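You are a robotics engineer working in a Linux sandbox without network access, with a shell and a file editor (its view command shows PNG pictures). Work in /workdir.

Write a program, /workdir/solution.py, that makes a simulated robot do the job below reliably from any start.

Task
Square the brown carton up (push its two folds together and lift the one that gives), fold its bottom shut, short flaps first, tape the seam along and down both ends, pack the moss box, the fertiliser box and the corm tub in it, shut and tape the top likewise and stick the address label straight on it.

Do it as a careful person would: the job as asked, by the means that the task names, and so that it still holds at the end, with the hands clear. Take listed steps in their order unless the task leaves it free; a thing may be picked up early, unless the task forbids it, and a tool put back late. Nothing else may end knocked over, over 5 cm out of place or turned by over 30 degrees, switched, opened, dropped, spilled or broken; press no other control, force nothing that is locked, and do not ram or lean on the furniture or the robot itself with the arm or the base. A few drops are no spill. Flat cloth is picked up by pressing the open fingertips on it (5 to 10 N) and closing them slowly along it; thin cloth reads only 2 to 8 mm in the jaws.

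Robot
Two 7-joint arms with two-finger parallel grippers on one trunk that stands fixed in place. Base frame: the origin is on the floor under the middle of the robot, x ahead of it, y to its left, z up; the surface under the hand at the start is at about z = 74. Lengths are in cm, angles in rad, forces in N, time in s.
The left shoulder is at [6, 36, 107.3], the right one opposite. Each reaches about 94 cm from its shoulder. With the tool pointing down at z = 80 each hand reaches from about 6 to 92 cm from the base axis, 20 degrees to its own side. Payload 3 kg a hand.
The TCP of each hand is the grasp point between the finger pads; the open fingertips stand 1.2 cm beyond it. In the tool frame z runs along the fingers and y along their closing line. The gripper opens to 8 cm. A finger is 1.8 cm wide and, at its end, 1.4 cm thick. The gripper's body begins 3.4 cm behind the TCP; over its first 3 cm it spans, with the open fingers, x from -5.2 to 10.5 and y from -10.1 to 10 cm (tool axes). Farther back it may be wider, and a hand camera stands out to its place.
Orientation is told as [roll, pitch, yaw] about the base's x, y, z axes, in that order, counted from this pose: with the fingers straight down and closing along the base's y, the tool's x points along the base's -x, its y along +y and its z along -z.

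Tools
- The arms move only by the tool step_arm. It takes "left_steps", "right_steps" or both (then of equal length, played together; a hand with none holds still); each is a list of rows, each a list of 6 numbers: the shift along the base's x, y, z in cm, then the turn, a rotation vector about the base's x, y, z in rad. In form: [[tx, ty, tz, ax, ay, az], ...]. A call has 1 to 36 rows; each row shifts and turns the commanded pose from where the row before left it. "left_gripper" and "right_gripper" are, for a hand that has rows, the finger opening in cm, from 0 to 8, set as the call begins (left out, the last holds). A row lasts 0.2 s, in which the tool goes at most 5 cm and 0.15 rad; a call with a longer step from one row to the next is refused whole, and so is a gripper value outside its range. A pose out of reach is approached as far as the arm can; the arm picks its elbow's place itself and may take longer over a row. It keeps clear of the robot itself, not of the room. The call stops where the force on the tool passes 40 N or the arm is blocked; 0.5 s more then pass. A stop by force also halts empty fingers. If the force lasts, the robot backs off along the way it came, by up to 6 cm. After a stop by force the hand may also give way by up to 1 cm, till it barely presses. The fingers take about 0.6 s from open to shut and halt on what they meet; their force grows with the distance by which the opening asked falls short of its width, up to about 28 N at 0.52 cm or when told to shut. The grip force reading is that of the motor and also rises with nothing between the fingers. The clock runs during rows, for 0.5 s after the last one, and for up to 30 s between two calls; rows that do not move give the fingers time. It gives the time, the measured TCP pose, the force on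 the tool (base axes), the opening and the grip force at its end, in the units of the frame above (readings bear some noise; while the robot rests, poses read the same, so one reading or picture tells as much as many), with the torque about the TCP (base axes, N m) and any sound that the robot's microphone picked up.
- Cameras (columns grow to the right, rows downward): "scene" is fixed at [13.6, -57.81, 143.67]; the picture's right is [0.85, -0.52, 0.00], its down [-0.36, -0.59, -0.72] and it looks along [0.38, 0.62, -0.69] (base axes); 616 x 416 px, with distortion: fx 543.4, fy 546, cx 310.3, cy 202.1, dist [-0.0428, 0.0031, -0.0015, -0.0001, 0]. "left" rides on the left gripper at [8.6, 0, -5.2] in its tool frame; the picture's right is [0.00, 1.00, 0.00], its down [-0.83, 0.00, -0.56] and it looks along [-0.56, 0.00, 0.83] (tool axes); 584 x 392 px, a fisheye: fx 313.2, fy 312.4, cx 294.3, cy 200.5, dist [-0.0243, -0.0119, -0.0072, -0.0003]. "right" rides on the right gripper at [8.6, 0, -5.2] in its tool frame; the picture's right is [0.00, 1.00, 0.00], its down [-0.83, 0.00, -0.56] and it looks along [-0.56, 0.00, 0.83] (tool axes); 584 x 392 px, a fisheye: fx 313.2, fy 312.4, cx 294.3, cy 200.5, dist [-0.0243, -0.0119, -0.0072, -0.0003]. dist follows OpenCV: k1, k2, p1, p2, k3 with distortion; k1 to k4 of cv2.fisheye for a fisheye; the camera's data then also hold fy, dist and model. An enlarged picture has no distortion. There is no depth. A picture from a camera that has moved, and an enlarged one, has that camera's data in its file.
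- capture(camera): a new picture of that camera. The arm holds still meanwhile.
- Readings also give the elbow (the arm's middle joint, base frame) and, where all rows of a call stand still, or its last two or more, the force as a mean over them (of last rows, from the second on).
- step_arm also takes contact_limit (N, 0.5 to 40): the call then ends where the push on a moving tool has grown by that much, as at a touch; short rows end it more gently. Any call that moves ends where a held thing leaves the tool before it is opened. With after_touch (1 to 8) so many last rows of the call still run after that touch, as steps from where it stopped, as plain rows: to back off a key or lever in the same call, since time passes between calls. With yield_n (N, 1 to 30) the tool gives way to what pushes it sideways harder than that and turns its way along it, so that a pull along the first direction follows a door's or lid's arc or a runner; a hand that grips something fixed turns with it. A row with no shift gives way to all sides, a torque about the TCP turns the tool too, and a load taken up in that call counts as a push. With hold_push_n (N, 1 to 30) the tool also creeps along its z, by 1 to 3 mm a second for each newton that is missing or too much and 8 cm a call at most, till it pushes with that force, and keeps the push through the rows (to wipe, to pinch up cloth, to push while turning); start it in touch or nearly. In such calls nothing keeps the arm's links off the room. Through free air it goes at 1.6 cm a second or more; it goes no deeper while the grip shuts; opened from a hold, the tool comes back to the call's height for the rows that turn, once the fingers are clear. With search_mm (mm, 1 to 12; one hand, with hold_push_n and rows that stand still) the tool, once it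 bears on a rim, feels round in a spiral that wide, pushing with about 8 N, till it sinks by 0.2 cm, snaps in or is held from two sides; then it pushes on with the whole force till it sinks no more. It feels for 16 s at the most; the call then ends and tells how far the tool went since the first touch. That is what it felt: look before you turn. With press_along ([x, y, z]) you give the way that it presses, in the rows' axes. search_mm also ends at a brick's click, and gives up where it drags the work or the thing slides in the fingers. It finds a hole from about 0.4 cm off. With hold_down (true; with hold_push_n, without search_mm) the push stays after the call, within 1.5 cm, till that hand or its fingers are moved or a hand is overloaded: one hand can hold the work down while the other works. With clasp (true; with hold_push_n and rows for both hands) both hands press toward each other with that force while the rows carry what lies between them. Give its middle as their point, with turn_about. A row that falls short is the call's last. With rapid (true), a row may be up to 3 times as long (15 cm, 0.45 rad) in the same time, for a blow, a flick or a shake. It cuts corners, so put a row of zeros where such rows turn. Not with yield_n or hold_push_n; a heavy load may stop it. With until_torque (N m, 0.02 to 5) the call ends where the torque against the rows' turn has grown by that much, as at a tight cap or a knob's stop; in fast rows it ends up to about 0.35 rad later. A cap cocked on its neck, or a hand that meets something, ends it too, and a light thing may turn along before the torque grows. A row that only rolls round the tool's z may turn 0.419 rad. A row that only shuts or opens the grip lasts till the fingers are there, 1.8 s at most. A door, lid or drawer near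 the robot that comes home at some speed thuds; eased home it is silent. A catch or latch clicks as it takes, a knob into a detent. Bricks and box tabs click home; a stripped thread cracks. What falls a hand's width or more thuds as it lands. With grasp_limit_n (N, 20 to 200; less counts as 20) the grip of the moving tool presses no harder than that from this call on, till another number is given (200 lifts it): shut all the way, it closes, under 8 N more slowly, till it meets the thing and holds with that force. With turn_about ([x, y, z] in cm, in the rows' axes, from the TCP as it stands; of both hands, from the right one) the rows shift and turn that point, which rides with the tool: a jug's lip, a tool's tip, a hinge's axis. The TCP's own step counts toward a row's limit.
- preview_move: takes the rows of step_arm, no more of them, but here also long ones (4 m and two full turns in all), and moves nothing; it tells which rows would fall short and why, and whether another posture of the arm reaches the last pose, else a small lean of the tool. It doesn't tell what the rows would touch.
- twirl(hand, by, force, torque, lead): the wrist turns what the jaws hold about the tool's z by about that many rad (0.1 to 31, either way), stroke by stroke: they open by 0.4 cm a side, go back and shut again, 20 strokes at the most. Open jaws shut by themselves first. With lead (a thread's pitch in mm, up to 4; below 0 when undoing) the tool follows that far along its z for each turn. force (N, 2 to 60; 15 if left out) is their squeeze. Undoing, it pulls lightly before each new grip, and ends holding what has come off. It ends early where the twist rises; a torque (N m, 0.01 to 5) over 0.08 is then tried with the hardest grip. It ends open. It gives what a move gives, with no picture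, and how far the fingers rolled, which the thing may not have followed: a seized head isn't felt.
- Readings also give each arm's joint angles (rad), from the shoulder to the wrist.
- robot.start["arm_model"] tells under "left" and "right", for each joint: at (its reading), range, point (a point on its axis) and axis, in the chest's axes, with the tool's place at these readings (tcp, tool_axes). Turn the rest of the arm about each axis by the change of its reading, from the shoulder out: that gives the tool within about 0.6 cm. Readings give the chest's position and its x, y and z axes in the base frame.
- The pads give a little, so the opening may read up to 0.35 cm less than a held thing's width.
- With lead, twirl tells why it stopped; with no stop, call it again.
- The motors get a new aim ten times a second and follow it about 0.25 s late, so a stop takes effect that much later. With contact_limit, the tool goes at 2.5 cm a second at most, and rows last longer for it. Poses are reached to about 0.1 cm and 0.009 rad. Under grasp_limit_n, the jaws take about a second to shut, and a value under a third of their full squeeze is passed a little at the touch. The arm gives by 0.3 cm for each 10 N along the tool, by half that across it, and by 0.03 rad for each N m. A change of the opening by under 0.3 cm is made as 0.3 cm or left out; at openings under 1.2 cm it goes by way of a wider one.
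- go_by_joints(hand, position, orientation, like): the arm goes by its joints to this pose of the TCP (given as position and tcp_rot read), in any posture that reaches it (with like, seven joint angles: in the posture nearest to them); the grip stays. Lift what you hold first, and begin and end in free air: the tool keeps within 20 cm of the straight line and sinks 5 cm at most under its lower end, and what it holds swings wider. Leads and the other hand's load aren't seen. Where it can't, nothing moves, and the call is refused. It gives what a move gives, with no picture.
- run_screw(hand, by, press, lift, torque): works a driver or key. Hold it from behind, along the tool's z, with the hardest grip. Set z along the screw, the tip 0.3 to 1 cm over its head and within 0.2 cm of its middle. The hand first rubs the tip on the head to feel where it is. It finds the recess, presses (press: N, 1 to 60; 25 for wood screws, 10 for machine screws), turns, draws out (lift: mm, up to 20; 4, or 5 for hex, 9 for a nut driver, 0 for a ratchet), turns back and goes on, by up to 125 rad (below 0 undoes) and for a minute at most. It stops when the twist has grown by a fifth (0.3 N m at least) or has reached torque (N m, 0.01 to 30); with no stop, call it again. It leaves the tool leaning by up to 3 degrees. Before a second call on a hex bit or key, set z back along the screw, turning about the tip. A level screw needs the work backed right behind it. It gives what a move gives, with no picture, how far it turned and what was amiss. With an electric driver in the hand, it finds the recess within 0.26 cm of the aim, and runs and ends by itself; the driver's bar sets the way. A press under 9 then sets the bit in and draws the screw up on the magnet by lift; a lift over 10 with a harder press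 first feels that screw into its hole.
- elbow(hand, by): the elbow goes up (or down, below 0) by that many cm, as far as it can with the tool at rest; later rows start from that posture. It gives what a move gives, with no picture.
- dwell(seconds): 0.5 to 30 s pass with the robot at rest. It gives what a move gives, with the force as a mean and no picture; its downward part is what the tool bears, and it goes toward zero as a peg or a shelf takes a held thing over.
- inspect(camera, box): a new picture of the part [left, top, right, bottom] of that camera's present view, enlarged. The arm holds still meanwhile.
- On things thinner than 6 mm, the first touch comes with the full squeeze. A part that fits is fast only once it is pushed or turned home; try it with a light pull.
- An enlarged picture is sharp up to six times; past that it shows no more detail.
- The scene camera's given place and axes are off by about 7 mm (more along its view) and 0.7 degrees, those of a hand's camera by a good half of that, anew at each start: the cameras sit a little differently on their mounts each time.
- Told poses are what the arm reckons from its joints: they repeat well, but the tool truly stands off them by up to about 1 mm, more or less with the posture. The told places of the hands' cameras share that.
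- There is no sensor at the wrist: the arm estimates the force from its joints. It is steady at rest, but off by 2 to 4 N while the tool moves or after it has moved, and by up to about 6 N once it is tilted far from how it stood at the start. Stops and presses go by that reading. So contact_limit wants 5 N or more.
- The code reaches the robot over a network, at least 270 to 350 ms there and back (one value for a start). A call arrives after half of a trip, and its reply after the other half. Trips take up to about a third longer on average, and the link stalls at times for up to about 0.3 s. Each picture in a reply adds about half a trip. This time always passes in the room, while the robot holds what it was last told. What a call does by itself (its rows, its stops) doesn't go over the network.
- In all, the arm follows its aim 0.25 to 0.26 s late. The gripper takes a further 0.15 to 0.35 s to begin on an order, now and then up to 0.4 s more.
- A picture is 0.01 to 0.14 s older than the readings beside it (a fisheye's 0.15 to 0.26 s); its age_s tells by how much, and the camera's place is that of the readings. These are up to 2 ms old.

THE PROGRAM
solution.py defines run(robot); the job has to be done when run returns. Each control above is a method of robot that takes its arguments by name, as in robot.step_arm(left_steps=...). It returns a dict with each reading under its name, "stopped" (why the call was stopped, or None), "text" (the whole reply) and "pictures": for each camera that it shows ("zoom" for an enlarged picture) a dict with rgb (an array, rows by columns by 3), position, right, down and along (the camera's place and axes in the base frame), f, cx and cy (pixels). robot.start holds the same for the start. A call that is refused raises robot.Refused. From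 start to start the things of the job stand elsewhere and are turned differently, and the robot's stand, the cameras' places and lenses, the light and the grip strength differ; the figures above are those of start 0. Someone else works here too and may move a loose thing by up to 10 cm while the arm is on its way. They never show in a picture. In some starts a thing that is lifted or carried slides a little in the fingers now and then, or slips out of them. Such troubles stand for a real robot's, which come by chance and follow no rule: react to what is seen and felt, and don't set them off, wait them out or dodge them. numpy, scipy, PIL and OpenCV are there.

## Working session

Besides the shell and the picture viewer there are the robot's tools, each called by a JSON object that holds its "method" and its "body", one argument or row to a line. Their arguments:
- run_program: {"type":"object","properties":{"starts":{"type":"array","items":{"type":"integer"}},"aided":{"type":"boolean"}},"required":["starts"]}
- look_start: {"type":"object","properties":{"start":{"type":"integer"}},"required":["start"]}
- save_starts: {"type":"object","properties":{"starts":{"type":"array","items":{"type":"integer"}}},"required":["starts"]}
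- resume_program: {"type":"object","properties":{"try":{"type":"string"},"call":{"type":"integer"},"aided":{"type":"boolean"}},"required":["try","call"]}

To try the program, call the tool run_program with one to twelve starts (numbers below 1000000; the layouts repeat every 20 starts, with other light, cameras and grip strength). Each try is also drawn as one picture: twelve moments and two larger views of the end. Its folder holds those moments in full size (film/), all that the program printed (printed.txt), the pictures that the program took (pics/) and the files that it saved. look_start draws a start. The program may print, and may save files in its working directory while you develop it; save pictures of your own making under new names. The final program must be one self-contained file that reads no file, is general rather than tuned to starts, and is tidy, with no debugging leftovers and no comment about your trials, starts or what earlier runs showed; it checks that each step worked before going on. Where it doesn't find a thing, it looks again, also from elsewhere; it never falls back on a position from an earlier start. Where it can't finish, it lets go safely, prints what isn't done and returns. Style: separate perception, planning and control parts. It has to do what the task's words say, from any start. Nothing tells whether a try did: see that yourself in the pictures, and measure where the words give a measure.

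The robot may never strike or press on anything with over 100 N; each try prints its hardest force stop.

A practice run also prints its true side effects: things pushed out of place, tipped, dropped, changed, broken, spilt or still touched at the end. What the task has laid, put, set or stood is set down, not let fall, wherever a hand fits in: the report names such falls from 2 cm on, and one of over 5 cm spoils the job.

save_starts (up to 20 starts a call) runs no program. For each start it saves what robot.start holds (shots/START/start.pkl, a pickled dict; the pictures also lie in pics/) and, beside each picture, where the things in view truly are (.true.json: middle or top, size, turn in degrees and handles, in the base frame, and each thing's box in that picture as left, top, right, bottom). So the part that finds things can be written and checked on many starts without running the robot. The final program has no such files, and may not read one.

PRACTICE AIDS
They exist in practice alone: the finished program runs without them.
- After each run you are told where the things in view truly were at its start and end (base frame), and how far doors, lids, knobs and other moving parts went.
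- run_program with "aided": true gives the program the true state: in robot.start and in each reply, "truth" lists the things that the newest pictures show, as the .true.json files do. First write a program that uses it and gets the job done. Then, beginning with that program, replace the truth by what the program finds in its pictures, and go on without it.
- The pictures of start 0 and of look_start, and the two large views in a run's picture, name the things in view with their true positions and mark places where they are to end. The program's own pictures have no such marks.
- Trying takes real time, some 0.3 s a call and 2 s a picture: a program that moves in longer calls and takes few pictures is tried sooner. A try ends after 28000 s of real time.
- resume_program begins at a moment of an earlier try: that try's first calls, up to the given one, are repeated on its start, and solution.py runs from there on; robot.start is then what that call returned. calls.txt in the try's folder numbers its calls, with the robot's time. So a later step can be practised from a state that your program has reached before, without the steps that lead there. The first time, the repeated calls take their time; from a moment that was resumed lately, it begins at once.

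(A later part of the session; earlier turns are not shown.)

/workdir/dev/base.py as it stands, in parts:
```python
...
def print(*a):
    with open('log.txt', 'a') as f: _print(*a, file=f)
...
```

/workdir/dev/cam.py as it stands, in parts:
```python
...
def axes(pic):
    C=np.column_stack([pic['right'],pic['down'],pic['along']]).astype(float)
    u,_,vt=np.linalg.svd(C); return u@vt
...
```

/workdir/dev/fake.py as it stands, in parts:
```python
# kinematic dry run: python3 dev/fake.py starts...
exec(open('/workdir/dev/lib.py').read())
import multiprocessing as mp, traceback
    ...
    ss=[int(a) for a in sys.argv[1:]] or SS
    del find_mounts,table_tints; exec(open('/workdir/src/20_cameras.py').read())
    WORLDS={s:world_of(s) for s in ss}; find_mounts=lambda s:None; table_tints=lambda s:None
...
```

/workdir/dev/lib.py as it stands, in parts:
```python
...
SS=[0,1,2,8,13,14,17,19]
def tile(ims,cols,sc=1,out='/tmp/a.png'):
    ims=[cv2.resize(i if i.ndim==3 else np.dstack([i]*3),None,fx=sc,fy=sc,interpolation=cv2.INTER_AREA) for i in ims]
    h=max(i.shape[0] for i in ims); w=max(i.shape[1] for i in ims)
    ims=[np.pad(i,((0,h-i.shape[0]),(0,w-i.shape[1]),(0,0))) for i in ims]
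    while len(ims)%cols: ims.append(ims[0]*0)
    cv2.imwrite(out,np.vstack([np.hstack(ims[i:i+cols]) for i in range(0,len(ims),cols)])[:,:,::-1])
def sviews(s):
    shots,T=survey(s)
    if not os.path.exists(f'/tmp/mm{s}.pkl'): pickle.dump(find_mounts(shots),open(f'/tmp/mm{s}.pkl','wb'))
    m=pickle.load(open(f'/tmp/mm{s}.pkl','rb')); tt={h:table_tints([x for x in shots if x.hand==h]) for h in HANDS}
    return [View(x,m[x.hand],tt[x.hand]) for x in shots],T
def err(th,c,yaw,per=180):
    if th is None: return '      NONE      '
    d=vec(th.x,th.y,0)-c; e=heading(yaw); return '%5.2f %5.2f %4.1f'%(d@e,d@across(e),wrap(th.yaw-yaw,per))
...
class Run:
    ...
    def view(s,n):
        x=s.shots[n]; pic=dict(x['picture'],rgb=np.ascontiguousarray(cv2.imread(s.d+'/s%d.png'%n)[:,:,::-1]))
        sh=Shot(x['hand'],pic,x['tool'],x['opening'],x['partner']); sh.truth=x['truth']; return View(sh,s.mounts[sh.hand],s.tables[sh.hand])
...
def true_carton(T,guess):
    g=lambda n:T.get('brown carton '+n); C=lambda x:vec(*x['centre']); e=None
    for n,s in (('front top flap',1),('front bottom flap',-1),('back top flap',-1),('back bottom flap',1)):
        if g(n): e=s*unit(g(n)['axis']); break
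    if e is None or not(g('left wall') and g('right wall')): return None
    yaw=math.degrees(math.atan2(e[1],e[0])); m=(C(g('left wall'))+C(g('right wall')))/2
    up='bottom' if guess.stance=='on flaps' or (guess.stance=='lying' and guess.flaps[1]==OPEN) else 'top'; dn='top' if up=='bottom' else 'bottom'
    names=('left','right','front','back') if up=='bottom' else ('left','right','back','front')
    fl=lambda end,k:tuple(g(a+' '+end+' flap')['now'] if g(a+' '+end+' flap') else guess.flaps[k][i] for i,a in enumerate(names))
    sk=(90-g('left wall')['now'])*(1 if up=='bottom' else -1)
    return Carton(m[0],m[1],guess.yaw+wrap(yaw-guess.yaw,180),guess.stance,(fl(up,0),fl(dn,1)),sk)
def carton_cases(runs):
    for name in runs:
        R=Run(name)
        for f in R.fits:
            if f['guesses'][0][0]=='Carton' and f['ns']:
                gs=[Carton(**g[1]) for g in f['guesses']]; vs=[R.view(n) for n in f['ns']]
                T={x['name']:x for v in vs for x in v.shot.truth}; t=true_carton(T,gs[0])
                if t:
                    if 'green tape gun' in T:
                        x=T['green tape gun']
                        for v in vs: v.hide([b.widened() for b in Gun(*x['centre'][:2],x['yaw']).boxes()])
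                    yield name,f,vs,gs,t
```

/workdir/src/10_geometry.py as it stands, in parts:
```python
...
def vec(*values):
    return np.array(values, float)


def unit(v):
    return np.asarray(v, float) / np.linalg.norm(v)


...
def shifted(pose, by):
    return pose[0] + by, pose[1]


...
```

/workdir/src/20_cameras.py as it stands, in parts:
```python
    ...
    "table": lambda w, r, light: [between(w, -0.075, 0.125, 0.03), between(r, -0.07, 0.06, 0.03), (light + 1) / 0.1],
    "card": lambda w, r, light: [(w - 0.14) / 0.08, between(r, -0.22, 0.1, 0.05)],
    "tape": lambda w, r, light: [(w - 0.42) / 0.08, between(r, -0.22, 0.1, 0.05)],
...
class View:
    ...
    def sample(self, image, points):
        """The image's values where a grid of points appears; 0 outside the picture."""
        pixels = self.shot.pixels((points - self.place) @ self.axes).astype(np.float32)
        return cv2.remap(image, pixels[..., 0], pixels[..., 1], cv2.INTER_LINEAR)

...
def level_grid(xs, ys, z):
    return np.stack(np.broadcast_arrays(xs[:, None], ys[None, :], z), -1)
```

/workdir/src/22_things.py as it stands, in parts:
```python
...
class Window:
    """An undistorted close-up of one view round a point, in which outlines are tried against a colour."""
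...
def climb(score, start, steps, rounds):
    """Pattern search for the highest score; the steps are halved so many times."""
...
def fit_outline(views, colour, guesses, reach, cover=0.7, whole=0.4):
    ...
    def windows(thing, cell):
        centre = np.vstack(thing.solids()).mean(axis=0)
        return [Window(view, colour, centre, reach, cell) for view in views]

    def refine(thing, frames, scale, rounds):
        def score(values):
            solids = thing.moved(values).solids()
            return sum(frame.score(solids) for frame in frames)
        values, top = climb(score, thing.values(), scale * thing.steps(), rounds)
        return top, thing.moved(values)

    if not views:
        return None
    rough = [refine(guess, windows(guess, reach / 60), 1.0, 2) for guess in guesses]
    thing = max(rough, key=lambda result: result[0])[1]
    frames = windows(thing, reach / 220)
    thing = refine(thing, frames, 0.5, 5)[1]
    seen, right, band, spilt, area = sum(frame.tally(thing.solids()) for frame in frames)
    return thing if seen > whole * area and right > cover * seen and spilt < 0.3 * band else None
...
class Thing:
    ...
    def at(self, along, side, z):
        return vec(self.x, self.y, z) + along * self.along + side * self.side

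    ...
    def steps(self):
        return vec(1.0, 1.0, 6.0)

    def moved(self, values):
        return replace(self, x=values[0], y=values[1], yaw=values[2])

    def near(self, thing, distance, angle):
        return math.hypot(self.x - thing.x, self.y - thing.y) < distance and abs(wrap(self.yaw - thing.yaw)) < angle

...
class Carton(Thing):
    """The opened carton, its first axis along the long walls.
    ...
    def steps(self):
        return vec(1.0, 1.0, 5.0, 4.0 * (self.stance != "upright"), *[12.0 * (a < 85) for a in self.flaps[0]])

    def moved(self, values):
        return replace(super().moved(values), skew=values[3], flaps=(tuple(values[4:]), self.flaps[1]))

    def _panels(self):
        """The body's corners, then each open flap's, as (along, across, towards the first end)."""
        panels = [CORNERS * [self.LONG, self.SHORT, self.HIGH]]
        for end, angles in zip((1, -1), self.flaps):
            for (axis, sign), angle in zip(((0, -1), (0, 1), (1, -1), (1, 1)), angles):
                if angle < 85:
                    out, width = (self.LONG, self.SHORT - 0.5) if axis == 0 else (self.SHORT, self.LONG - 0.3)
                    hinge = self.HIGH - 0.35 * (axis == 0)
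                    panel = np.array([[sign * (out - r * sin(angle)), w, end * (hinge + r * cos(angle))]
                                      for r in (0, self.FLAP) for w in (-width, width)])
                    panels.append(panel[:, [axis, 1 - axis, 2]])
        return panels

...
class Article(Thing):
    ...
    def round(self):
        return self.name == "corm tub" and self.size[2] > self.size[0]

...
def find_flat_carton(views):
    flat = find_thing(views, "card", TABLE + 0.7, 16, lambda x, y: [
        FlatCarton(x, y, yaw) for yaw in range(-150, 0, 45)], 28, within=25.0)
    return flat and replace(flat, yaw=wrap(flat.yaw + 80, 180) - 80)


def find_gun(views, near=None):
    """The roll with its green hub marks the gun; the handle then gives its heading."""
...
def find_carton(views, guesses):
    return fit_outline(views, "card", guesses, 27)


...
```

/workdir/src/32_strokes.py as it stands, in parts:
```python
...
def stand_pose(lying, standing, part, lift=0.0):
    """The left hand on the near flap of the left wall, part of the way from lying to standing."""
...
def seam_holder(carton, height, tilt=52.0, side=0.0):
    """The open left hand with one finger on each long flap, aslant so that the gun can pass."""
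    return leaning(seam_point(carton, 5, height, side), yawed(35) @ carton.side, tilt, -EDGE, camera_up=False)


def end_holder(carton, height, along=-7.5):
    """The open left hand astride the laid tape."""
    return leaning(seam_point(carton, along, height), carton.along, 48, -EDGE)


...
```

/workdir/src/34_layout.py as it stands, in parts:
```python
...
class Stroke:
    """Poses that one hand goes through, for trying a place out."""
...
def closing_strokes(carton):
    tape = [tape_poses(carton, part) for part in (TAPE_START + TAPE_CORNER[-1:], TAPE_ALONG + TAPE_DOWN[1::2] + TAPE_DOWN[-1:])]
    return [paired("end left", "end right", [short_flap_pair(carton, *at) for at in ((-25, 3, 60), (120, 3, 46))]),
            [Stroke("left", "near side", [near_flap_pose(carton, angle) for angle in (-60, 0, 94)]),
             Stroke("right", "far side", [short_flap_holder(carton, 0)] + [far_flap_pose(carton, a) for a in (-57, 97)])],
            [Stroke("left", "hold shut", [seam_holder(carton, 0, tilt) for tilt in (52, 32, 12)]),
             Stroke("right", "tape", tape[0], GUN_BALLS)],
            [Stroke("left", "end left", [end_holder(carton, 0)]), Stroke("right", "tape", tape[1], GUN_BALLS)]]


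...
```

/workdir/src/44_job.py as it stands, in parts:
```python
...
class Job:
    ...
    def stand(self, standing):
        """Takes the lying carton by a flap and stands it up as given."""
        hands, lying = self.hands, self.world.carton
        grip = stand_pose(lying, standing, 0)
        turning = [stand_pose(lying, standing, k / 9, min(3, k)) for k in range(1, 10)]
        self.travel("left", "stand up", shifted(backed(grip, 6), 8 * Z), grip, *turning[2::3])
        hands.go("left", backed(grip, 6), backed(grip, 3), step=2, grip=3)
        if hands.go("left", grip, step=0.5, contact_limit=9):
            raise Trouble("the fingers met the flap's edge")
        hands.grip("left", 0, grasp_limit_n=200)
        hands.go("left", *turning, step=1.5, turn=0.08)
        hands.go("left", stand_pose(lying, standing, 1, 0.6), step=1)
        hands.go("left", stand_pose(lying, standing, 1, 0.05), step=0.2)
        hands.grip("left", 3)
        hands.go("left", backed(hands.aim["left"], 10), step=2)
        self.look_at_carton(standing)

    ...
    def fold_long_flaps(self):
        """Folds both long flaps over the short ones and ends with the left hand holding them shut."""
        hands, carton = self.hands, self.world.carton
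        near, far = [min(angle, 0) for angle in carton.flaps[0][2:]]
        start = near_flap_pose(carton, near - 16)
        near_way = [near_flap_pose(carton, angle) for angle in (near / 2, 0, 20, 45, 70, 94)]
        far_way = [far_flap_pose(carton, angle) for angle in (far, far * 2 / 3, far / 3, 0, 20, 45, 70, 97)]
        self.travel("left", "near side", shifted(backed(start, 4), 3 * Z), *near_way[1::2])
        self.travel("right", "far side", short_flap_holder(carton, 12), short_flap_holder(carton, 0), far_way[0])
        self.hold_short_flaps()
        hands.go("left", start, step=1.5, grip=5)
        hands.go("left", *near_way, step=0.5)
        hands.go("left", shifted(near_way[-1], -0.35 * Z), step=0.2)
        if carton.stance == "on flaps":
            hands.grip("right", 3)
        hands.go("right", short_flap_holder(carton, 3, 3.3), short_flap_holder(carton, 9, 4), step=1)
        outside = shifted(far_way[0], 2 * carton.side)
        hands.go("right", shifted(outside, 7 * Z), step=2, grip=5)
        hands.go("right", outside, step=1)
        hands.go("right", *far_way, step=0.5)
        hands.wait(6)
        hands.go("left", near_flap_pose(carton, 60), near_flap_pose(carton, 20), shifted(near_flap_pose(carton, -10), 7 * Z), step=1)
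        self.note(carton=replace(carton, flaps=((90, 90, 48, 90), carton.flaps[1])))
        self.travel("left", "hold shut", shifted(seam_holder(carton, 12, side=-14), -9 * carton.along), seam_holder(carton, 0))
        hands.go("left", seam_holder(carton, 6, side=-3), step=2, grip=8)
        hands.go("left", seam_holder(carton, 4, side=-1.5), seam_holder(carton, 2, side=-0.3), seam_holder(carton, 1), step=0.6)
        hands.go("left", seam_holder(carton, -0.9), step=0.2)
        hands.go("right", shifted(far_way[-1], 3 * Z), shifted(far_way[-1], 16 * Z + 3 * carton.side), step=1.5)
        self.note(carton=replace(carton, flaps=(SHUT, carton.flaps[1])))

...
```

```bash
cd /workdir && python3 - <<'E'
import re
p='src/20_cameras.py'; s=open(p).read()
s=s.replace('"card": lambda w, r, light: [(w - 0.14) / 0.08,','"card": lambda w, r, light: [(w - 0.095) / 0.045,')
open(p,'w').write(s)
p='src/22_things.py'; s=open(p).read()
s=s.replace('''    def refine(thing, frames, scale, rounds):
        def score(values):
            solids = thing.moved(values).solids()
            return sum(frame.score(solids) for frame in frames)
        values, top = climb(score, thing.values(), scale * thing.steps(), rounds)
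        return top, thing.moved(values)

    if not views:
        return None
    rough = [refine(guess, windows(guess, reach / 60), 1.0, 2) for guess in guesses]
    thing = max(rough, key=lambda result: result[0])[1]
    frames = windows(thing, reach / 220)
    thing = refine(thing, frames, 0.5, 5)[1]
''','''    def refine(guess, start, frames, scale, rounds):
        def score(values):
            solids = guess.moved(values).solids()
            return sum(frame.score(solids) for frame in frames) - guess.oddness(values)
        return (*climb(score, start, scale * guess.steps(), rounds), guess)

    if not views:
        return None
    rough = [refine(guess, guess.values(), windows(guess, reach / 60), 1.0, 2) for guess in guesses]
    values, _, guess = max(rough, key=lambda result: result[1])
    frames = windows(guess.moved(values), reach / 220)
    thing = guess.moved(refine(guess, values, frames, 0.5, 5)[0])
''')
s=s.replace('''    def near(self, thing, distance, angle):''','''    def oddness(self, values):
        """How much a fit to these values is marked down, in square cm of outline."""
        return 0.0

    def near(self, thing, distance, angle):''')
s=s.replace('''    def _panels(self):''','''    def oddness(self, values):
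        return 0.015 * float(((values[4:] - self.flaps[0]) ** 2).sum())

    def _panels(self):''')
open(p,'w').write(s)
E
cat > /tmp/t1.py <<'E'
exec(open('/workdir/dev/lib.py').read())
for n,f,vs,gs,t in carton_cases(['063_start16','066_start16']):
    gs=[replace(g,flaps=(tuple(0 if isinstance(a,np.floating) and a<85 else a for a in g.flaps[0]),g.flaps[1])) for g in gs]
    c=find_carton(vs,gs)
    print('  ',f['stage'][:14],len(vs),err(c,t.at(0,0,0),t.yaw), 'None' if c is None else (round(c.skew),np.round(c.flaps[0]).astype(int)),'true',round(t.skew),np.round(t.flaps[0]).astype(int))
for s in SS:
    vs,T=sviews(s)
    if not isinstance(T,dict): T={x['name']:x for x in T}
    g=lambda n:T.get('brown carton '+n); e=None
    for n,sg in (('front top flap',1),('front bottom flap',-1),('back top flap',-1),('back bottom flap',1)):
        if g(n): e=sg*unit(g(n)['axis']); break
    m=vec(*T['brown carton']['centre'])+6.5*e
    f=find_flat_carton(vs); gun=find_gun(vs); x=T['green tape gun']
    print(s,err(f,m,math.degrees(math.atan2(e[1],e[0]))),'|',err(gun,vec(*x['centre']),x['yaw'],360))
E
OMP_NUM_THREADS=1 python3 /tmp/t1.py
```

```text
   square the car 4  0.07 -0.06 -0.2 (5, array([ 1,  3, -1, -1])) true 5 [0 0 0 0]
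   stand it botto 4 -0.02  0.06  0.2 (3, array([1, 0, 0, 2])) true 4 [0 0 0 0]
   fold the botto 4  0.05  0.08  0.2 (1, array([80, 80,  1,  2])) true 2 [80 80  0  0]
   shut and tape  2       NONE       None true 3 [86 93  4  1]
   shut and tape  2  0.14 -0.29  0.1 (2, array([90, 90, 90, 90])) true 2 [90 90 90 90]
   shut and tape  4  0.04 -0.02  0.3 (0, array([90, 90, 90, 90])) true 1 [90 90 90 90]
   lay the carton 4 -0.01 -0.04  0.3 (-1, array([3, 2, 0, 4])) true -1 [0 0 1 6]
   stand it uprig 4 -0.02  0.11 -0.1 (0, array([3, 3, 1, 8])) true -1 [0 0 1 6]
   spread the top 4  0.04  0.15  0.4 (0, array([  2,   1, -58, -46])) true -1 [  0   0 -57 -57]
0 -0.15  0.04  0.1 | -0.07  0.13  0.2
1 -0.07  0.15  0.3 | -0.02  0.08 -0.8
2  0.10 -0.11  0.3 |  0.07 -0.10  0.0
8  0.02 -0.11  0.2 | -0.04 -0.06 -0.1
13 -0.01  0.10 -0.1 |  0.01 -0.14  0.6
14  0.34 -0.14  0.4 | -0.17 -0.08  0.4
17  0.19  0.07  0.2 |  0.09  0.20  0.1
19 -0.00  0.12 -0.2 |  0.11  0.04 -0.1
```

```bash
cd /workdir && python3 - <<'E'
p='src/44_job.py'; s=open(p).read()
s=s.replace("shifted(near_way[-1], -0.35 * Z)","shifted(near_way[-1], -0.65 * Z)")
s=s.replace('''        grip = stand_pose(lying, standing, 0)
        turning = [stand_pose(lying, standing, k / 9, min(3, k)) for k in range(1, 10)]
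''','''        goal = replace(standing, yaw=standing.yaw - lying.skew)
        grip = stand_pose(lying, goal, 0)
        turning = [stand_pose(lying, goal, k / 9, min(3, k)) for k in range(1, 10)]
''')
s=s.replace("stand_pose(lying, standing, 1, 0.6)","stand_pose(lying, goal, 1, 0.6)").replace("stand_pose(lying, standing, 1, 0.05)","stand_pose(lying, goal, 1, 0.05)")
s=s.replace('shifted(seam_holder(carton, 12, side=-14), -9 * carton.along), seam_holder(carton, 0))','seam_hover(carton), seam_holder(carton, 0))')
open(p,'w').write(s)
p='src/32_strokes.py'; s=open(p).read()
s=s.replace('''def end_holder(''','''def seam_hover(carton):
    return shifted(seam_holder(carton, 12, side=-11), -9 * carton.along)


def end_holder(''')
open(p,'w').write(s)
p='src/34_layout.py'; s=open(p).read()
s=s.replace('''            [Stroke("left", "hold shut", [seam_holder(carton, 0, tilt) for tilt in (52, 32, 12)]),''','''            [Stroke("left", "hold shut", [seam_hover(carton)])],
            [Stroke("left", "hold shut", [seam_holder(carton, 0, tilt) for tilt in (52, 32, 12)]),''')
open(p,'w').write(s)
E
./build 99 066_start16 7; OMP_NUM_THREADS=1 python3 dev/fake.py 2>&1 | tail -12
```

```text
call 337
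0:[ 51. -14. -91.] [ 42. -14. -91.] [ 51. -14. -91.] FAIL square the carton: Trouble('the fingers slid off the fold') @[('square', 192)] calls 50 robot 99s cpu 6s 
1:[ 50. -20. -91.] [ 51. -20. -91.] [ 51. -20. -91.] FAIL square the carton: Trouble('the fingers slid off the fold') @[('square', 192)] calls 62 robot 123s cpu 8s 
2:[ 48. -14. -91.] [  52.  -16. -101.] [ 46. -14. -96.] FAIL square the carton: Trouble('the fingers slid off the fold') @[('square', 192)] calls 63 robot 124s cpu 13s 
8:[ 51.  -9. -91.] [ 48.  -9. -81.] [ 50.  -9. -91.] FAIL square the carton: Trouble('the fingers slid off the fold') @[('square', 192)] calls 62 robot 121s cpu 13s slide/roomr 1.4@165
13:[ 51. -19. -86.] [ 51. -19. -86.] [ 52. -21. -91.] FAIL square the carton: Trouble('the fingers slid off the fold') @[('square', 192)] calls 62 robot 123s cpu 13s 
14:[ 48. -21. -91.] [ 36. -18. -81.] [ 44. -22. -96.] FAIL square the carton: Trouble('the fingers slid off the fold') @[('square', 192)] calls 76 robot 151s cpu 13s slide/fixedr 0.2@171 slide/roomr 1.2@173
17:[ 51.  -9. -91.] [ 38.  -9. -91.] [ 51.  -8. -91.] FAIL square the carton: Trouble('the fingers slid off the fold') @[('square', 192)] calls 52 robot 108s cpu 9s 
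19:[ 51. -15. -91.] [ 45. -10. -86.] [ 51. -15. -91.] FAIL square the carton: Trouble('the fingers slid off the fold') @[('square', 192)] calls 64 robot 129s cpu 12s 
```

```bash
cd /workdir && sed -n 1,94p dev/fake.py | cut -c1-200
```

```text
# kinematic dry run: python3 dev/fake.py starts...
exec(open('/workdir/dev/lib.py').read())
import multiprocessing as mp, traceback
def world_of(s):
    f=f'/tmp/w{s}.pkl'
    if not os.path.exists(f): pickle.dump(find_world(sviews(s)[0]),open(f,'wb'))
    return pickle.load(open(f,'rb'))
class Fake:
    class Refused(Exception): pass
    def __init__(s,st):
        s.start=st; s.P=Planner(st); s.q={h:vec(*st[h+'_joint angles']) for h in HANDS}; s.op={h:8. for h in HANDS}; s.n=0; s.rows=0
        s.cmd={h:s.P.arms[h].pose(s.q[h]) for h in HANDS}; s.out=[]; s.worst={}
    def rep(s,stopped=None):
        r=dict(stopped=stopped,text='heard: snap',t=0); s.n+=1
        for h in HANDS:
            p,R=s.cmd[h]; r.update({h+'_position':p.copy(),h+'_tcp_rot':Rotation.from_matrix(R@TOOL_DOWN.T).as_euler('xyz'),h+'_joint angles':s.q[h],h+'_ft_force':[0,0,0],h+'_opening':s.op[h],h+'_mome
        return r
    def where(s):
        fr=sys._getframe(1)
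        while type(fr.f_locals.get('self')).__name__!='Job' or fr.f_code.co_name in('travel','travel_both','park','roll'): fr=fr.f_back
        return fr
    def check(s,hs):
        fr=s.where(); P=s.job.planner; W=s.job.world
        B={h:P.balls(h,s.q[h]) for h in HANDS}; g={'arms':gap_between(B['left'],B['right'])}
        for h in hs:
            g['room'+h[0]]=10*P.arms[h].room(s.q[h]); g['self'+h[0]]=P.body_gap(B[h],None)+1
            if W: g['fixed'+h[0]]=float(gap_to_boxes(B[h],W.fixed_boxes()+(W.gun.boxes() if W.gun and 'gun' not in fr.f_code.co_name else [])))+0.5
        if g['arms']<1.5:
            a,c=B['left'],B['right']; d=np.linalg.norm(a[:,None,:3]-c[None,:,:3],axis=2)-a[:,None,3]-c[None,:,3]; s.pair=np.unravel_index(d.argmin(),d.shape); g['arms%d-%d'%tuple(x//4*4 for x in s.pai
        for k,v in g.items():
            key=(fr.f_code.co_name,k)
            if v<s.worst.get(key,(1.5,))[0]: s.worst[key]=(v,fr.f_lineno)
    def step_arm(s,**k):
        hs=[h for h in HANDS if h+'_steps' in k]; fr=s.where(); name=fr.f_code.co_name
        rows=len(k[hs[0]+'_steps']); s.rows+=rows+4; stop=None
        if name=='square' and k.get('contact_limit')==6: rows=1; stop='touch'
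        for h in hs:
            if h+'_gripper' in k:
                s.op[h]=k[h+'_gripper']
                if s.op[h]==0: s.op[h]=fr.f_locals['grip'].width if name=='take' else 2.2 if h=='right' else 0.3
                s.job.planner.opening[h]=s.op[h]
        for i in range(rows):
            for h in hs:
                r=vec(*k[h+'_steps'][i]); p,R=s.cmd[h]; s.cmd[h]=p+r[:3],Rotation.from_rotvec(r[3:]).as_matrix()@R
                if i%3==0 or i==rows-1:
                    q=s.P.arms[h].solve(s.cmd[h],s.q[h],12)
                    if q is None: s.worst[name,'IK'+h[0]]=(-9,fr.f_lineno)
                    else: s.q[h]=q
            if i%3==0 or i==rows-1: s.check(hs)
        return s.rep(stop)
    def go_by_joints(s,hand,position,orientation,like):
        s.rows+=15; s.q[hand]=vec(*like); s.cmd[hand]=s.P.arms[hand].pose(s.q[hand]); return s.rep()
    def dwell(s,seconds): s.rows+=5*seconds; return s.rep()
    def capture(s,camera): s.n+=1; return dict(pictures={camera:None})
class FV:
    def hide(s,b): pass
Eyes._view=lambda s,shot:FV()
find_mounts=lambda s:None; table_tints=lambda s:None
_fw=find_world
def draw(s,W,job):
    im=np.full((330,500,3),255,np.uint8); px=lambda p:np.c_[(35-p[:,1])*5,(88-p[:,0])*5].astype(np.int32)
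    cv2.polylines(im,[px(W.bench.outline)],True,(0,0,0))
    def bx(b,c): cv2.polylines(im,[cv2.convexHull(px(b.corners()[b.corners()[:,2]<b.corners()[:,2].min()+.1]))],True,c)
    for b in W.boxes(): bx(b,(150,150,150))
    for b in job.world.carton.boxes(): bx(b,(0,0,255))
    for st,c in((BOTTOM,(255,0,0)),(TOP,(0,160,0)),(TURNING,(0,160,255))): bx(job.places[st].boxes()[0],c)
    for a in job.world.goods.values(): bx(a.boxes()[0],(255,0,255))
    cv2.putText(im,str(s),(5,20),0,.6,(0,0,0)); cv2.imwrite('/tmp/lay%d.png'%s,im)
def dry(s):
    global find_world,fit_outline,find_gun,coloured_share
    W=WORLDS[s]; find_world=lambda v:W
    fit_outline=lambda v,c,g,*a,**k:g[0] if v else None; find_gun=lambda v,near:near; coloured_share=lambda *a:1.0
    r=Fake(start(s)); job=r.job=Job(r); o='%d:'%s; t0=time.time()
    for name,step in job.steps():
        try:
            step()
            if name=='make room': draw(s,W,job); o+=' '.join(str(p.values()[:3].round()) for p in job.places.values())
        except Exception as e:
            o+=' FAIL %s: %s @%s'%(name,repr(e),[(f.name,f.lineno) for f in traceback.extract_tb(e.__traceback__)][1:5])
            if isinstance(e,NoWay):
                tb=e.__traceback__
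                while tb.tb_next: tb=tb.tb_next
                L=tb.tb_frame.f_locals; P=job.planner; h=L['hand']; o+='\n   goal %s start gap %.1f'%(L['poses'][0][0],P.gap(h,L['start'],L['partner']))
                for q in P.postures(h,L['poses'],L['seeds'],L['partner'])[:2] or [P.arms[h].solve(L['poses'][0],L['seeds'][0])]:
                    if q is not None: b=P.balls(h,q); o+='\n   q%s body %.1f boxes %s merit %.1f\n'%(q,P.body_gap(b,L['partner']),np.array([gap_to_boxes(b[9:],[x]) for x in P.boxes]).round(),P.follow(
            break
    o+=' calls %d robot %.0fs cpu %.0fs '%(r.n,r.rows*.2,time.time()-t0)+' '.join('%s/%s %.1f@%d'%(*k,*v) for k,v in r.worst.items())
    return o
if __name__=='__main__':
    ss=[int(a) for a in sys.argv[1:]] or SS
    del find_mounts,table_tints; exec(open('/workdir/src/20_cameras.py').read())
    WORLDS={s:world_of(s) for s in ss}; find_mounts=lambda s:None; table_tints=lambda s:None
    with mp.Pool(2) as p:
        for o in p.map(dry,ss,1): print(o)
```

{"method": "resume_program", "body": {
  "try": "066_start16",
  "call": 337,
  "aided": true
}}

```text
start 16: the program ran to its end; ended at 1186 s after 236 calls; force stops 0; side effects: none; picture: runs/067_start16/film.png
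truly, at the start (base frame, cm): brown carton middle [46.3, -8.7, 74.2], turned -107.0 degrees; moss box middle [50.7, 20.8, 76.0], turned -178.0 degrees; brown carton inside top [42.5, -7.5, 80.8], turned -107.0 degrees; fertiliser box middle [50.4, 8.2, 75.5], turned 41.0 degrees; corm tub middle [40.1, 19.6, 76.6], turned 119.0 degrees; address label middle [63.3, 18.0, 81.5], turned -85.0 degrees; brown carton back top flap middle [50.1, -23.4, 75.0], turned to 0.0 degrees (shut 90.0, open 0.0); brown carton right top flap middle [48.7, -26.6, 74.4], turned to -0.0 degrees (shut 90.0, open 0.0); brown carton back wall middle [42.6, -21.1, 75.0], turned to 178.0 degrees (shut 90.0, open 0.0); label feeder middle [67.2, 18.3, 77.7], turned -85.0 degrees; brown carton front top flap middle [53.9, -11.0, 74.2], turned to 0.0 degrees (shut 90.0, open 0.0); brown carton right wall middle [41.5, -24.5, 74.4], turned to 2.0 degrees (shut 90.0, open 0.0); brown carton left top flap middle [54.5, -7.5, 74.8], turned to 0.0 degrees (shut 90.0, open 0.0); green tape gun middle [51.8, -42.9, 76.9], turned 2.0 degrees; brown carton left wall middle [47.3, -5.3, 74.8], turned to 2.0 degrees (shut 90.0, open 0.0); brown carton back bottom flap middle [35.0, -18.8, 75.0], turned to 0.0 degrees (shut 90.0, open 0.0)
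truly, at the end (base frame, cm): brown carton middle [58.1, -15.0, 78.7], turned -91.0 degrees; address label middle [48.2, -16.4, 83.5], turned -180.0 degrees; seedling pot middle [44.5, -59.5, 78.0], turned 170.0 degrees; green tape gun middle [52.2, -43.1, 76.9], turned 2.0 degrees; square post middle [61.7, -59.5, 83.2], turned -90.0 degrees; seedling pot middle [53.0, -59.5, 78.0], turned -170.0 degrees; light module middle [39.6, -65.2, 74.9], turned 90.0 degrees; brown carton left top flap middle [51.6, -8.1, 82.9], turned to 89.9 degrees (shut 90.0, open 0.0); brown carton right top flap middle [51.2, -21.9, 82.9], turned to 89.9 degrees (shut 90.0, open 0.0); brown carton right wall middle [51.2, -25.2, 78.7], turned to 88.7 degrees (shut 90.0, open 0.0); brown carton left wall middle [51.6, -4.8, 78.7], turned to 88.7 degrees (shut 90.0, open 0.0); square post middle [68.3, -59.5, 83.2], turned -90.0 degrees; brown carton back top flap middle [48.1, -15.1, 83.3], turned to 90.3 degrees (shut 90.0, open 0.0)
truly, parts that move: brown carton back top flap turns from 90 (shut) to 0 (open) degrees: 0 at the start, -98.1 to 90.4 on the way, 90.3 at the end; brown carton right top flap turns from 90 (shut) to 0 (open) degrees: -0 at the start, -0 to 99.2 on the way, 89.9 at the end; brown carton back wall turns from 90 (shut) to 0 (open) degrees: 178 at the start, 91.1 to 178 on the way, 91.3 at the end; brown carton front top flap turns from 90 (shut) to 0 (open) degrees: 0 at the start, -99.1 to 90.4 on the way, 90.3 at the end; brown carton right wall turns from 90 (shut) to 0 (open) degrees: 2 at the start, 2 to 88.9 on the way, 88.7 at the end; brown carton left top flap turns from 90 (shut) to 0 (open) degrees: 0 at the start, -4.4 to 114.3 on the way, 89.9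 at the end; brown carton left wall turns from 90 (shut) to 0 (open) degrees: 2 at the start, 2 to 88.9 on the way, 88.7 at the end; brown carton back bottom flap turns from 90 (shut) to 0 (open) degrees: 0 at the start, -0.9 to 90.4 on the way, 90 at the end
```

```bash
cd /workdir && ./lg 067_start16 400 | grep -v "^  #" ; ./lg 067_start16 400 | grep "STOP\|snap\|thud\|rip" | cut -c1-130; cat runs/067_start16/printed.txt | tail -5
```

```text
STEP 7 stand it upright call 337 t=602
  FIT Carton  (51.0 -14.2 -91.0 0.0 2.6 3.4 0.4 7.9) v4 ERR 0.01 0.15 0.1 | z78.7 w89 T0,0,5,1 B90,90,90,90
STEP 8 spread the top's long flaps call 356 t=643
  FIT Carton  (51.1 -14.0 -90.7 0.0 1.9 1.5 -57.4 -47.6) v4 ERR -0.06 0.11 0.5 | z78.7 w89 T0,0,-57,-57 B90,90,90,90
STEP 9 pack the moss box call 376 t=694
  FIT Article moss (50.6 20.7 92.2) v1 ERR -0.07 0.09 0.2 | z76.0 tilt0
  MOVED moss box (50.7 20.8 76.0) -> (50.7 -18.0 76.7)
  SHARE green 0.61
STEP 10 pack the fertiliser box call 392 t=727
  FIT Article fert (50.2 8.3 41.2) v1 ERR -0.07 0.24 0.2 | z75.5 tilt0
  MOVED fertiliser box (50.4 8.2 75.5) -> (51.1 -18.1 80.2)
  SHARE yellow 0.99
STEP 11 pack the corm tub call 409 t=761
  FIT Article corm (40.0 19.8 0.0) v1 ERR -0.10 0.16 61.0 | z76.6 tilt0
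  MOVED corm tub (40.1 19.6 76.6) -> (51.4 -10.4 77.3)
  SHARE purple 0.99
STEP 12 fold the top's short flaps call 426 t=798
  FIT Carton  (51.2 -14.0 -91.6 0.0 60.0 60.0 -57.8 -46.1) v4 ERR -0.01 0.11 0.1 | z78.7 w89 T68,58,-57,-57 B90,90,90,90
STEP 13 shut and tape the top call 447 t=854
  MOVED moss box (50.8 -18.0 76.7) -> (51.2 -19.1 76.7)
  MOVED fertiliser box (51.2 -18.2 80.2) -> (51.6 -19.3 80.2)
  MOVED corm tub (51.6 -10.6 77.3) -> (51.9 -11.6 77.3)
  FIT Carton  (51.2 -15.2 -91.5 0.0 90.0 90.0 90.0 90.0) v2 ERR 0.23 -0.18 -0.3 | z78.7 wNone T90,90,90,90 B90,90,90,90
  FIT Gun  (52.0 -43.0 2.2) v1 
  FIT Gun  (52.2 -43.0 2.2) v1 ERR 0.12 -0.08 0.2 | z76.9 tilt0
  FIT Carton  (51.4 -15.0 -91.0 0.0 90.0 90.0 90.0 90.0) v4 ERR -0.02 -0.01 0.1 | z78.7 w89 T90,90,90,90 B90,90,90,90
STEP 14 stick the label on call 534 t=1091
  FIT Label  (63.2 18.1 4.7) v1 ERR -0.14 0.10 -0.3 | z81.5 tilt0
  REFUSED go_by_joints it found no way there; nothing moved
  FIT Carton  (51.4 -15.0 -91.0 0.0 90.0 90.0 90.0 90.0) v4 ERR -0.02 0.04 0.1 | z78.7 w89 T90,90,90,90 B90,90,90,90
END
  #491 run_tape:399 R(51.4 -8.3 101.9) F(3 -1 -2) o2.26 rip
  #492 run_tape:400 R(51.3 -13.3 103.0) F(2 -0 7) o2.21 rip, rip, rip
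  #500 run_tape:404 R(51.1 -24.7 103.0) F(2 0 5) o2.21 rip, rip, rip, rip
  #503 run_tape:408 R(50.8 -31.1 101.5) F(2 -1 4) o2.21 rip
  #504 run_tape:408 R(50.6 -36.8 99.0) F(3 -3 -0) o2.21 rip
  #513 run_tape:411 R(50.6 -34.1 96.1) F(2 -6 -2) o2.21 snap
```

View /workdir/runs/067_start16/film.png

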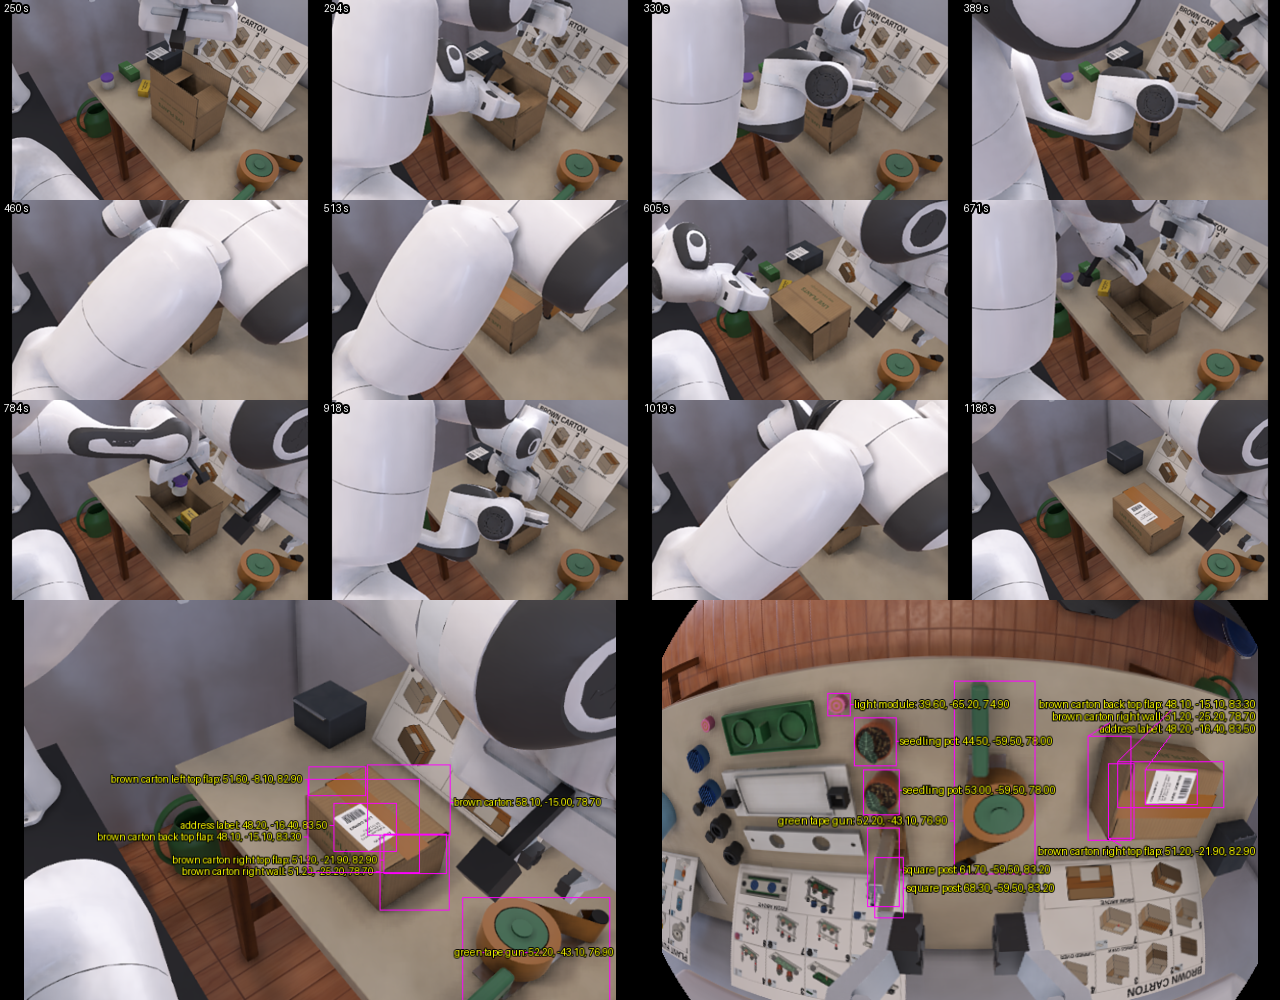

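```bash
cd /workdir && cat > /tmp/t2.py <<'E'
exec(open('/workdir/dev/lib.py').read())
R=Run(sys.argv[1]); f=[f for f in R.fits if f['guesses'][0][0]=='Carton'][int(sys.argv[2])]
vs=[R.view(n) for n in f['ns']]; g=Carton(**f['guesses'][0][1]); c=find_carton(vs,[g])
ims=[]
for v in vs:
    W=Window(v,'card',c.middle,15,0.075); off=np.arange(-W.half,W.half+1)/W.focal
    pts=W.place+level_grid(off,off,1.0).transpose(1,0,2)@W.axes.T
    ims.append(v.sample(v.shot.picture['rgb'],pts)[40:-40])
tile(ims,2)
E
python3 /tmp/t2.py 067_start16 -1
```

```text
(no output)
```

View /tmp/a.png

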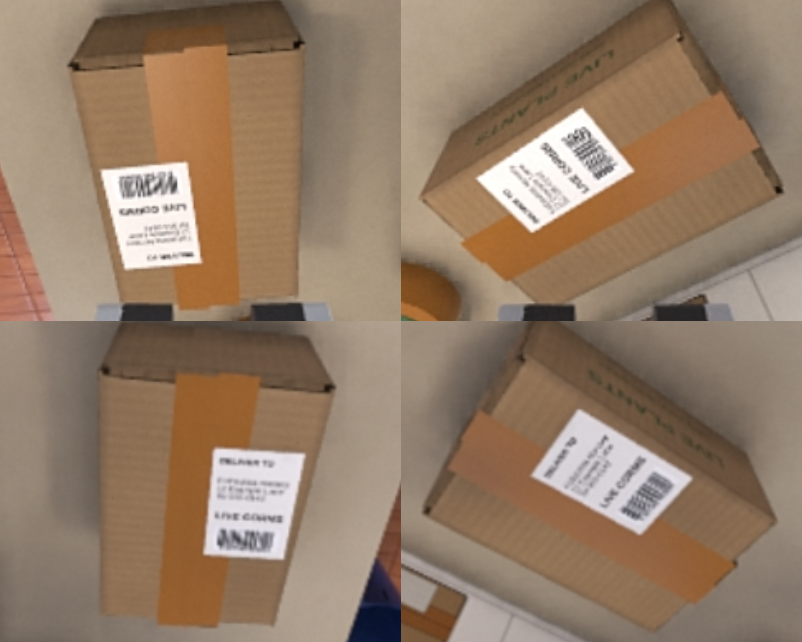

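```bash
cd /workdir && cat > /tmp/t3.py <<'E'
exec(open('/workdir/dev/lib.py').read())
ims=[]
for arg in sys.argv[1:]:
    name,k=arg.split(':')
    R=Run(name); f=[f for f in R.fits if f['guesses'][0][0]=='Carton' and len(f['ns'])>2 and f['guesses'][0][1]['flaps'][0][2]==90][int(k)]
    vs=[R.view(n) for n in f['ns']]; g=Carton(**f['guesses'][0][1]); c=find_carton(vs,[g])
    for sg in (-1,1):
        v=max(vs,key=lambda v:sg*unit(v.place-c.middle)@c.along)
        a,b=np.meshgrid(np.arange(-7,7,.07),np.arange(5.5,-5,-.07))
        pts=c.middle+sg*10.35*c.along+a[...,None]*c.side+b[...,None]*Z
        ims.append(np.clip(v.sample(v.shot.picture['rgb'],pts)*1.7,0,255).astype(np.uint8))
        w=v.sample(v.tints,pts)[...,0]; ims.append(np.clip(w*350,0,255).astype(np.uint8))
        print(name,sg,'warmth down the middle',np.round(w[14::14,85:115].mean(1),2),'beside',np.round(w[42,30:50].mean(),2))
tile(ims,4)
E
python3 /tmp/t3.py 067_start16:0 066_start16:0
```

```text
067_start16 -1 warmth down the middle [0.39 0.42 0.44 0.48 0.33 0.23 0.22 0.21 0.17 0.06] beside 0.22
067_start16 1 warmth down the middle [0.27 0.16 0.17 0.16 0.17 0.17 0.17 0.16 0.13 0.04] beside 0.16
066_start16 -1 warmth down the middle [0.26 0.22 0.21 0.22 0.21 0.21 0.21 0.21 0.21 0.2 ] beside 0.2
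066_start16 1 warmth down the middle [0.27 0.16 0.16 0.16 0.16 0.16 0.16 0.16 0.15 0.16] beside 0.16
```

View /tmp/a.png

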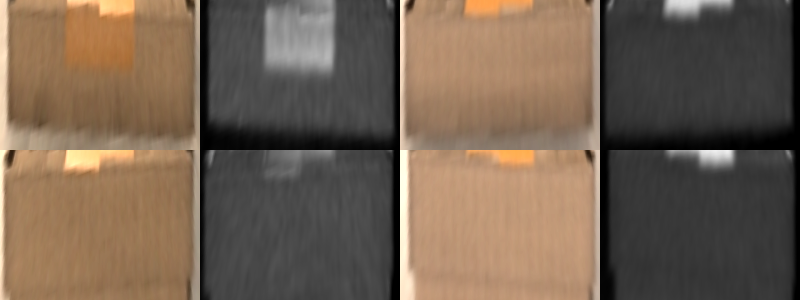

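```bash
cd /workdir && grep "run_tape" runs/066_start16/log.txt | grep -v go_b | cut -c3-90 | sed 's/step run_tape://' | grep " R(" ; echo; grep "run_tape" runs/067_start16/log.txt | grep -v go_b | cut -c3-90 | sed 's/step run_tape://'| grep " R("
```

```text
#201 395 R(49.0 -4.3 104.6) F(2 -4 -2) o2.19 |(50.2 -14.3) y-85 z85.1 w88 
#205 396 R(49.1 -6.0 104.5) F(2 -1 -2) o2.21 |(50.2 -14.3) y-85 z85.1 w88 
#209 397 R(49.3 -7.7 104.7) F(1 5 -4) o2.29 |(50.2 -14.5) y-84 z85.1 w89 T
#213 398 R(49.3 -7.8 108.2) F(2 -1 -2) o2.28 |(50.2 -14.5) y-84 z85.1 w89 
#217 399 R(49.7 -12.8 109.4) F(0 -2 8) o2.21 |(50.2 -14.5) y-84 z85.1 w89 
#233 403 R(50.5 -24.2 109.5) F(2 -1 6) o2.21 |(50.2 -14.5) y-84 z85.1 w89 
#245 407 R(51.0 -30.6 107.9) F(2 -1 3) o2.21 |(50.0 -14.5) y-84 z85.1 w89 
#249 407 R(51.4 -36.3 105.3) F(2 -1 3) o2.21 |(50.0 -14.5) y-84 z85.1 w89 
#253 407 R(51.5 -39.5 103.0) F(4 -2 -3) o2.19 |(50.0 -14.5) y-84 z85.1 w89
#257 407 R(51.7 -41.2 101.1) F(1 -2 -3) o2.19 |(50.0 -14.5) y-84 z85.1 w89
#261 407 R(51.8 -42.2 99.2) F(2 -3 -0) o2.19 |(50.0 -14.5) y-84 z85.1 w89 
#265 407 R(51.8 -42.2 98.3) F(2 -4 -1) o2.19 |(50.0 -14.5) y-84 z85.1 w89 
#269 407 R(51.8 -42.2 94.5) F(2 -3 -2) o2.21 |(50.0 -14.5) y-84 z85.1 w89 
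#273 410 R(51.6 -39.5 98.4) F(0 -4 -2) o2.21 |(50.0 -14.5) y-84 z85.1 w89 
#277 410 R(51.4 -37.0 100.5) F(1 -3 -4) o2.21 |(50.0 -14.5) y-84 z85.1 w89
#281 410 R(51.3 -34.9 101.6) F(3 -5 -3) o2.21 |(50.0 -14.5) y-84 z85.1 w89
#285 410 R(51.2 -33.5 102.3) F(3 -6 -2) o2.21 |(50.0 -14.5) y-84 z85.1 w89
#289 413 R(51.3 -36.5 113.9) F(3 -2 -4) o2.21 |(50.0 -14.5) y-84 z85.1 w89

#488 396 R(51.5 -4.8 98.2) F(1 -2 -1) o2.19
#489 397 R(51.5 -6.5 98.3) F(2 -2 -2) o2.21
#490 398 R(51.4 -8.2 98.3) F(1 4 -2) o2.26
#491 399 R(51.4 -8.3 101.9) F(3 -1 -2) o2.26 rip
#492 400 R(51.3 -13.3 103.0) F(2 -0 7) o2.21 rip, rip, rip
#500 404 R(51.1 -24.7 103.0) F(2 0 5) o2.21 rip, rip, rip, rip
#503 408 R(50.8 -31.1 101.5) F(2 -1 4) o2.21 rip
#504 408 R(50.6 -36.8 99.0) F(3 -3 -0) o2.21 rip
#505 408 R(50.4 -39.9 96.6) F(4 -2 -1) o2.19
#506 408 R(50.4 -41.8 94.7) F(3 -2 -0) o2.19
#507 408 R(50.4 -42.8 92.9) F(3 -2 -2) o2.19
#508 408 R(50.4 -42.8 91.9) F(3 -4 -1) o2.19
#509 408 R(50.4 -42.7 88.2) F(2 -5 -2) o2.21
#510 411 R(50.5 -40.0 92.0) F(1 -4 -3) o2.21
#511 411 R(50.6 -37.5 94.1) F(2 -3 -2) o2.21
#512 411 R(50.6 -35.6 95.3) F(2 -5 -3) o2.21
#513 411 R(50.6 -34.1 96.1) F(2 -6 -2) o2.21 snap
#514 414 R(50.6 -37.0 107.6) F(0 -3 -4) o2.21
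```

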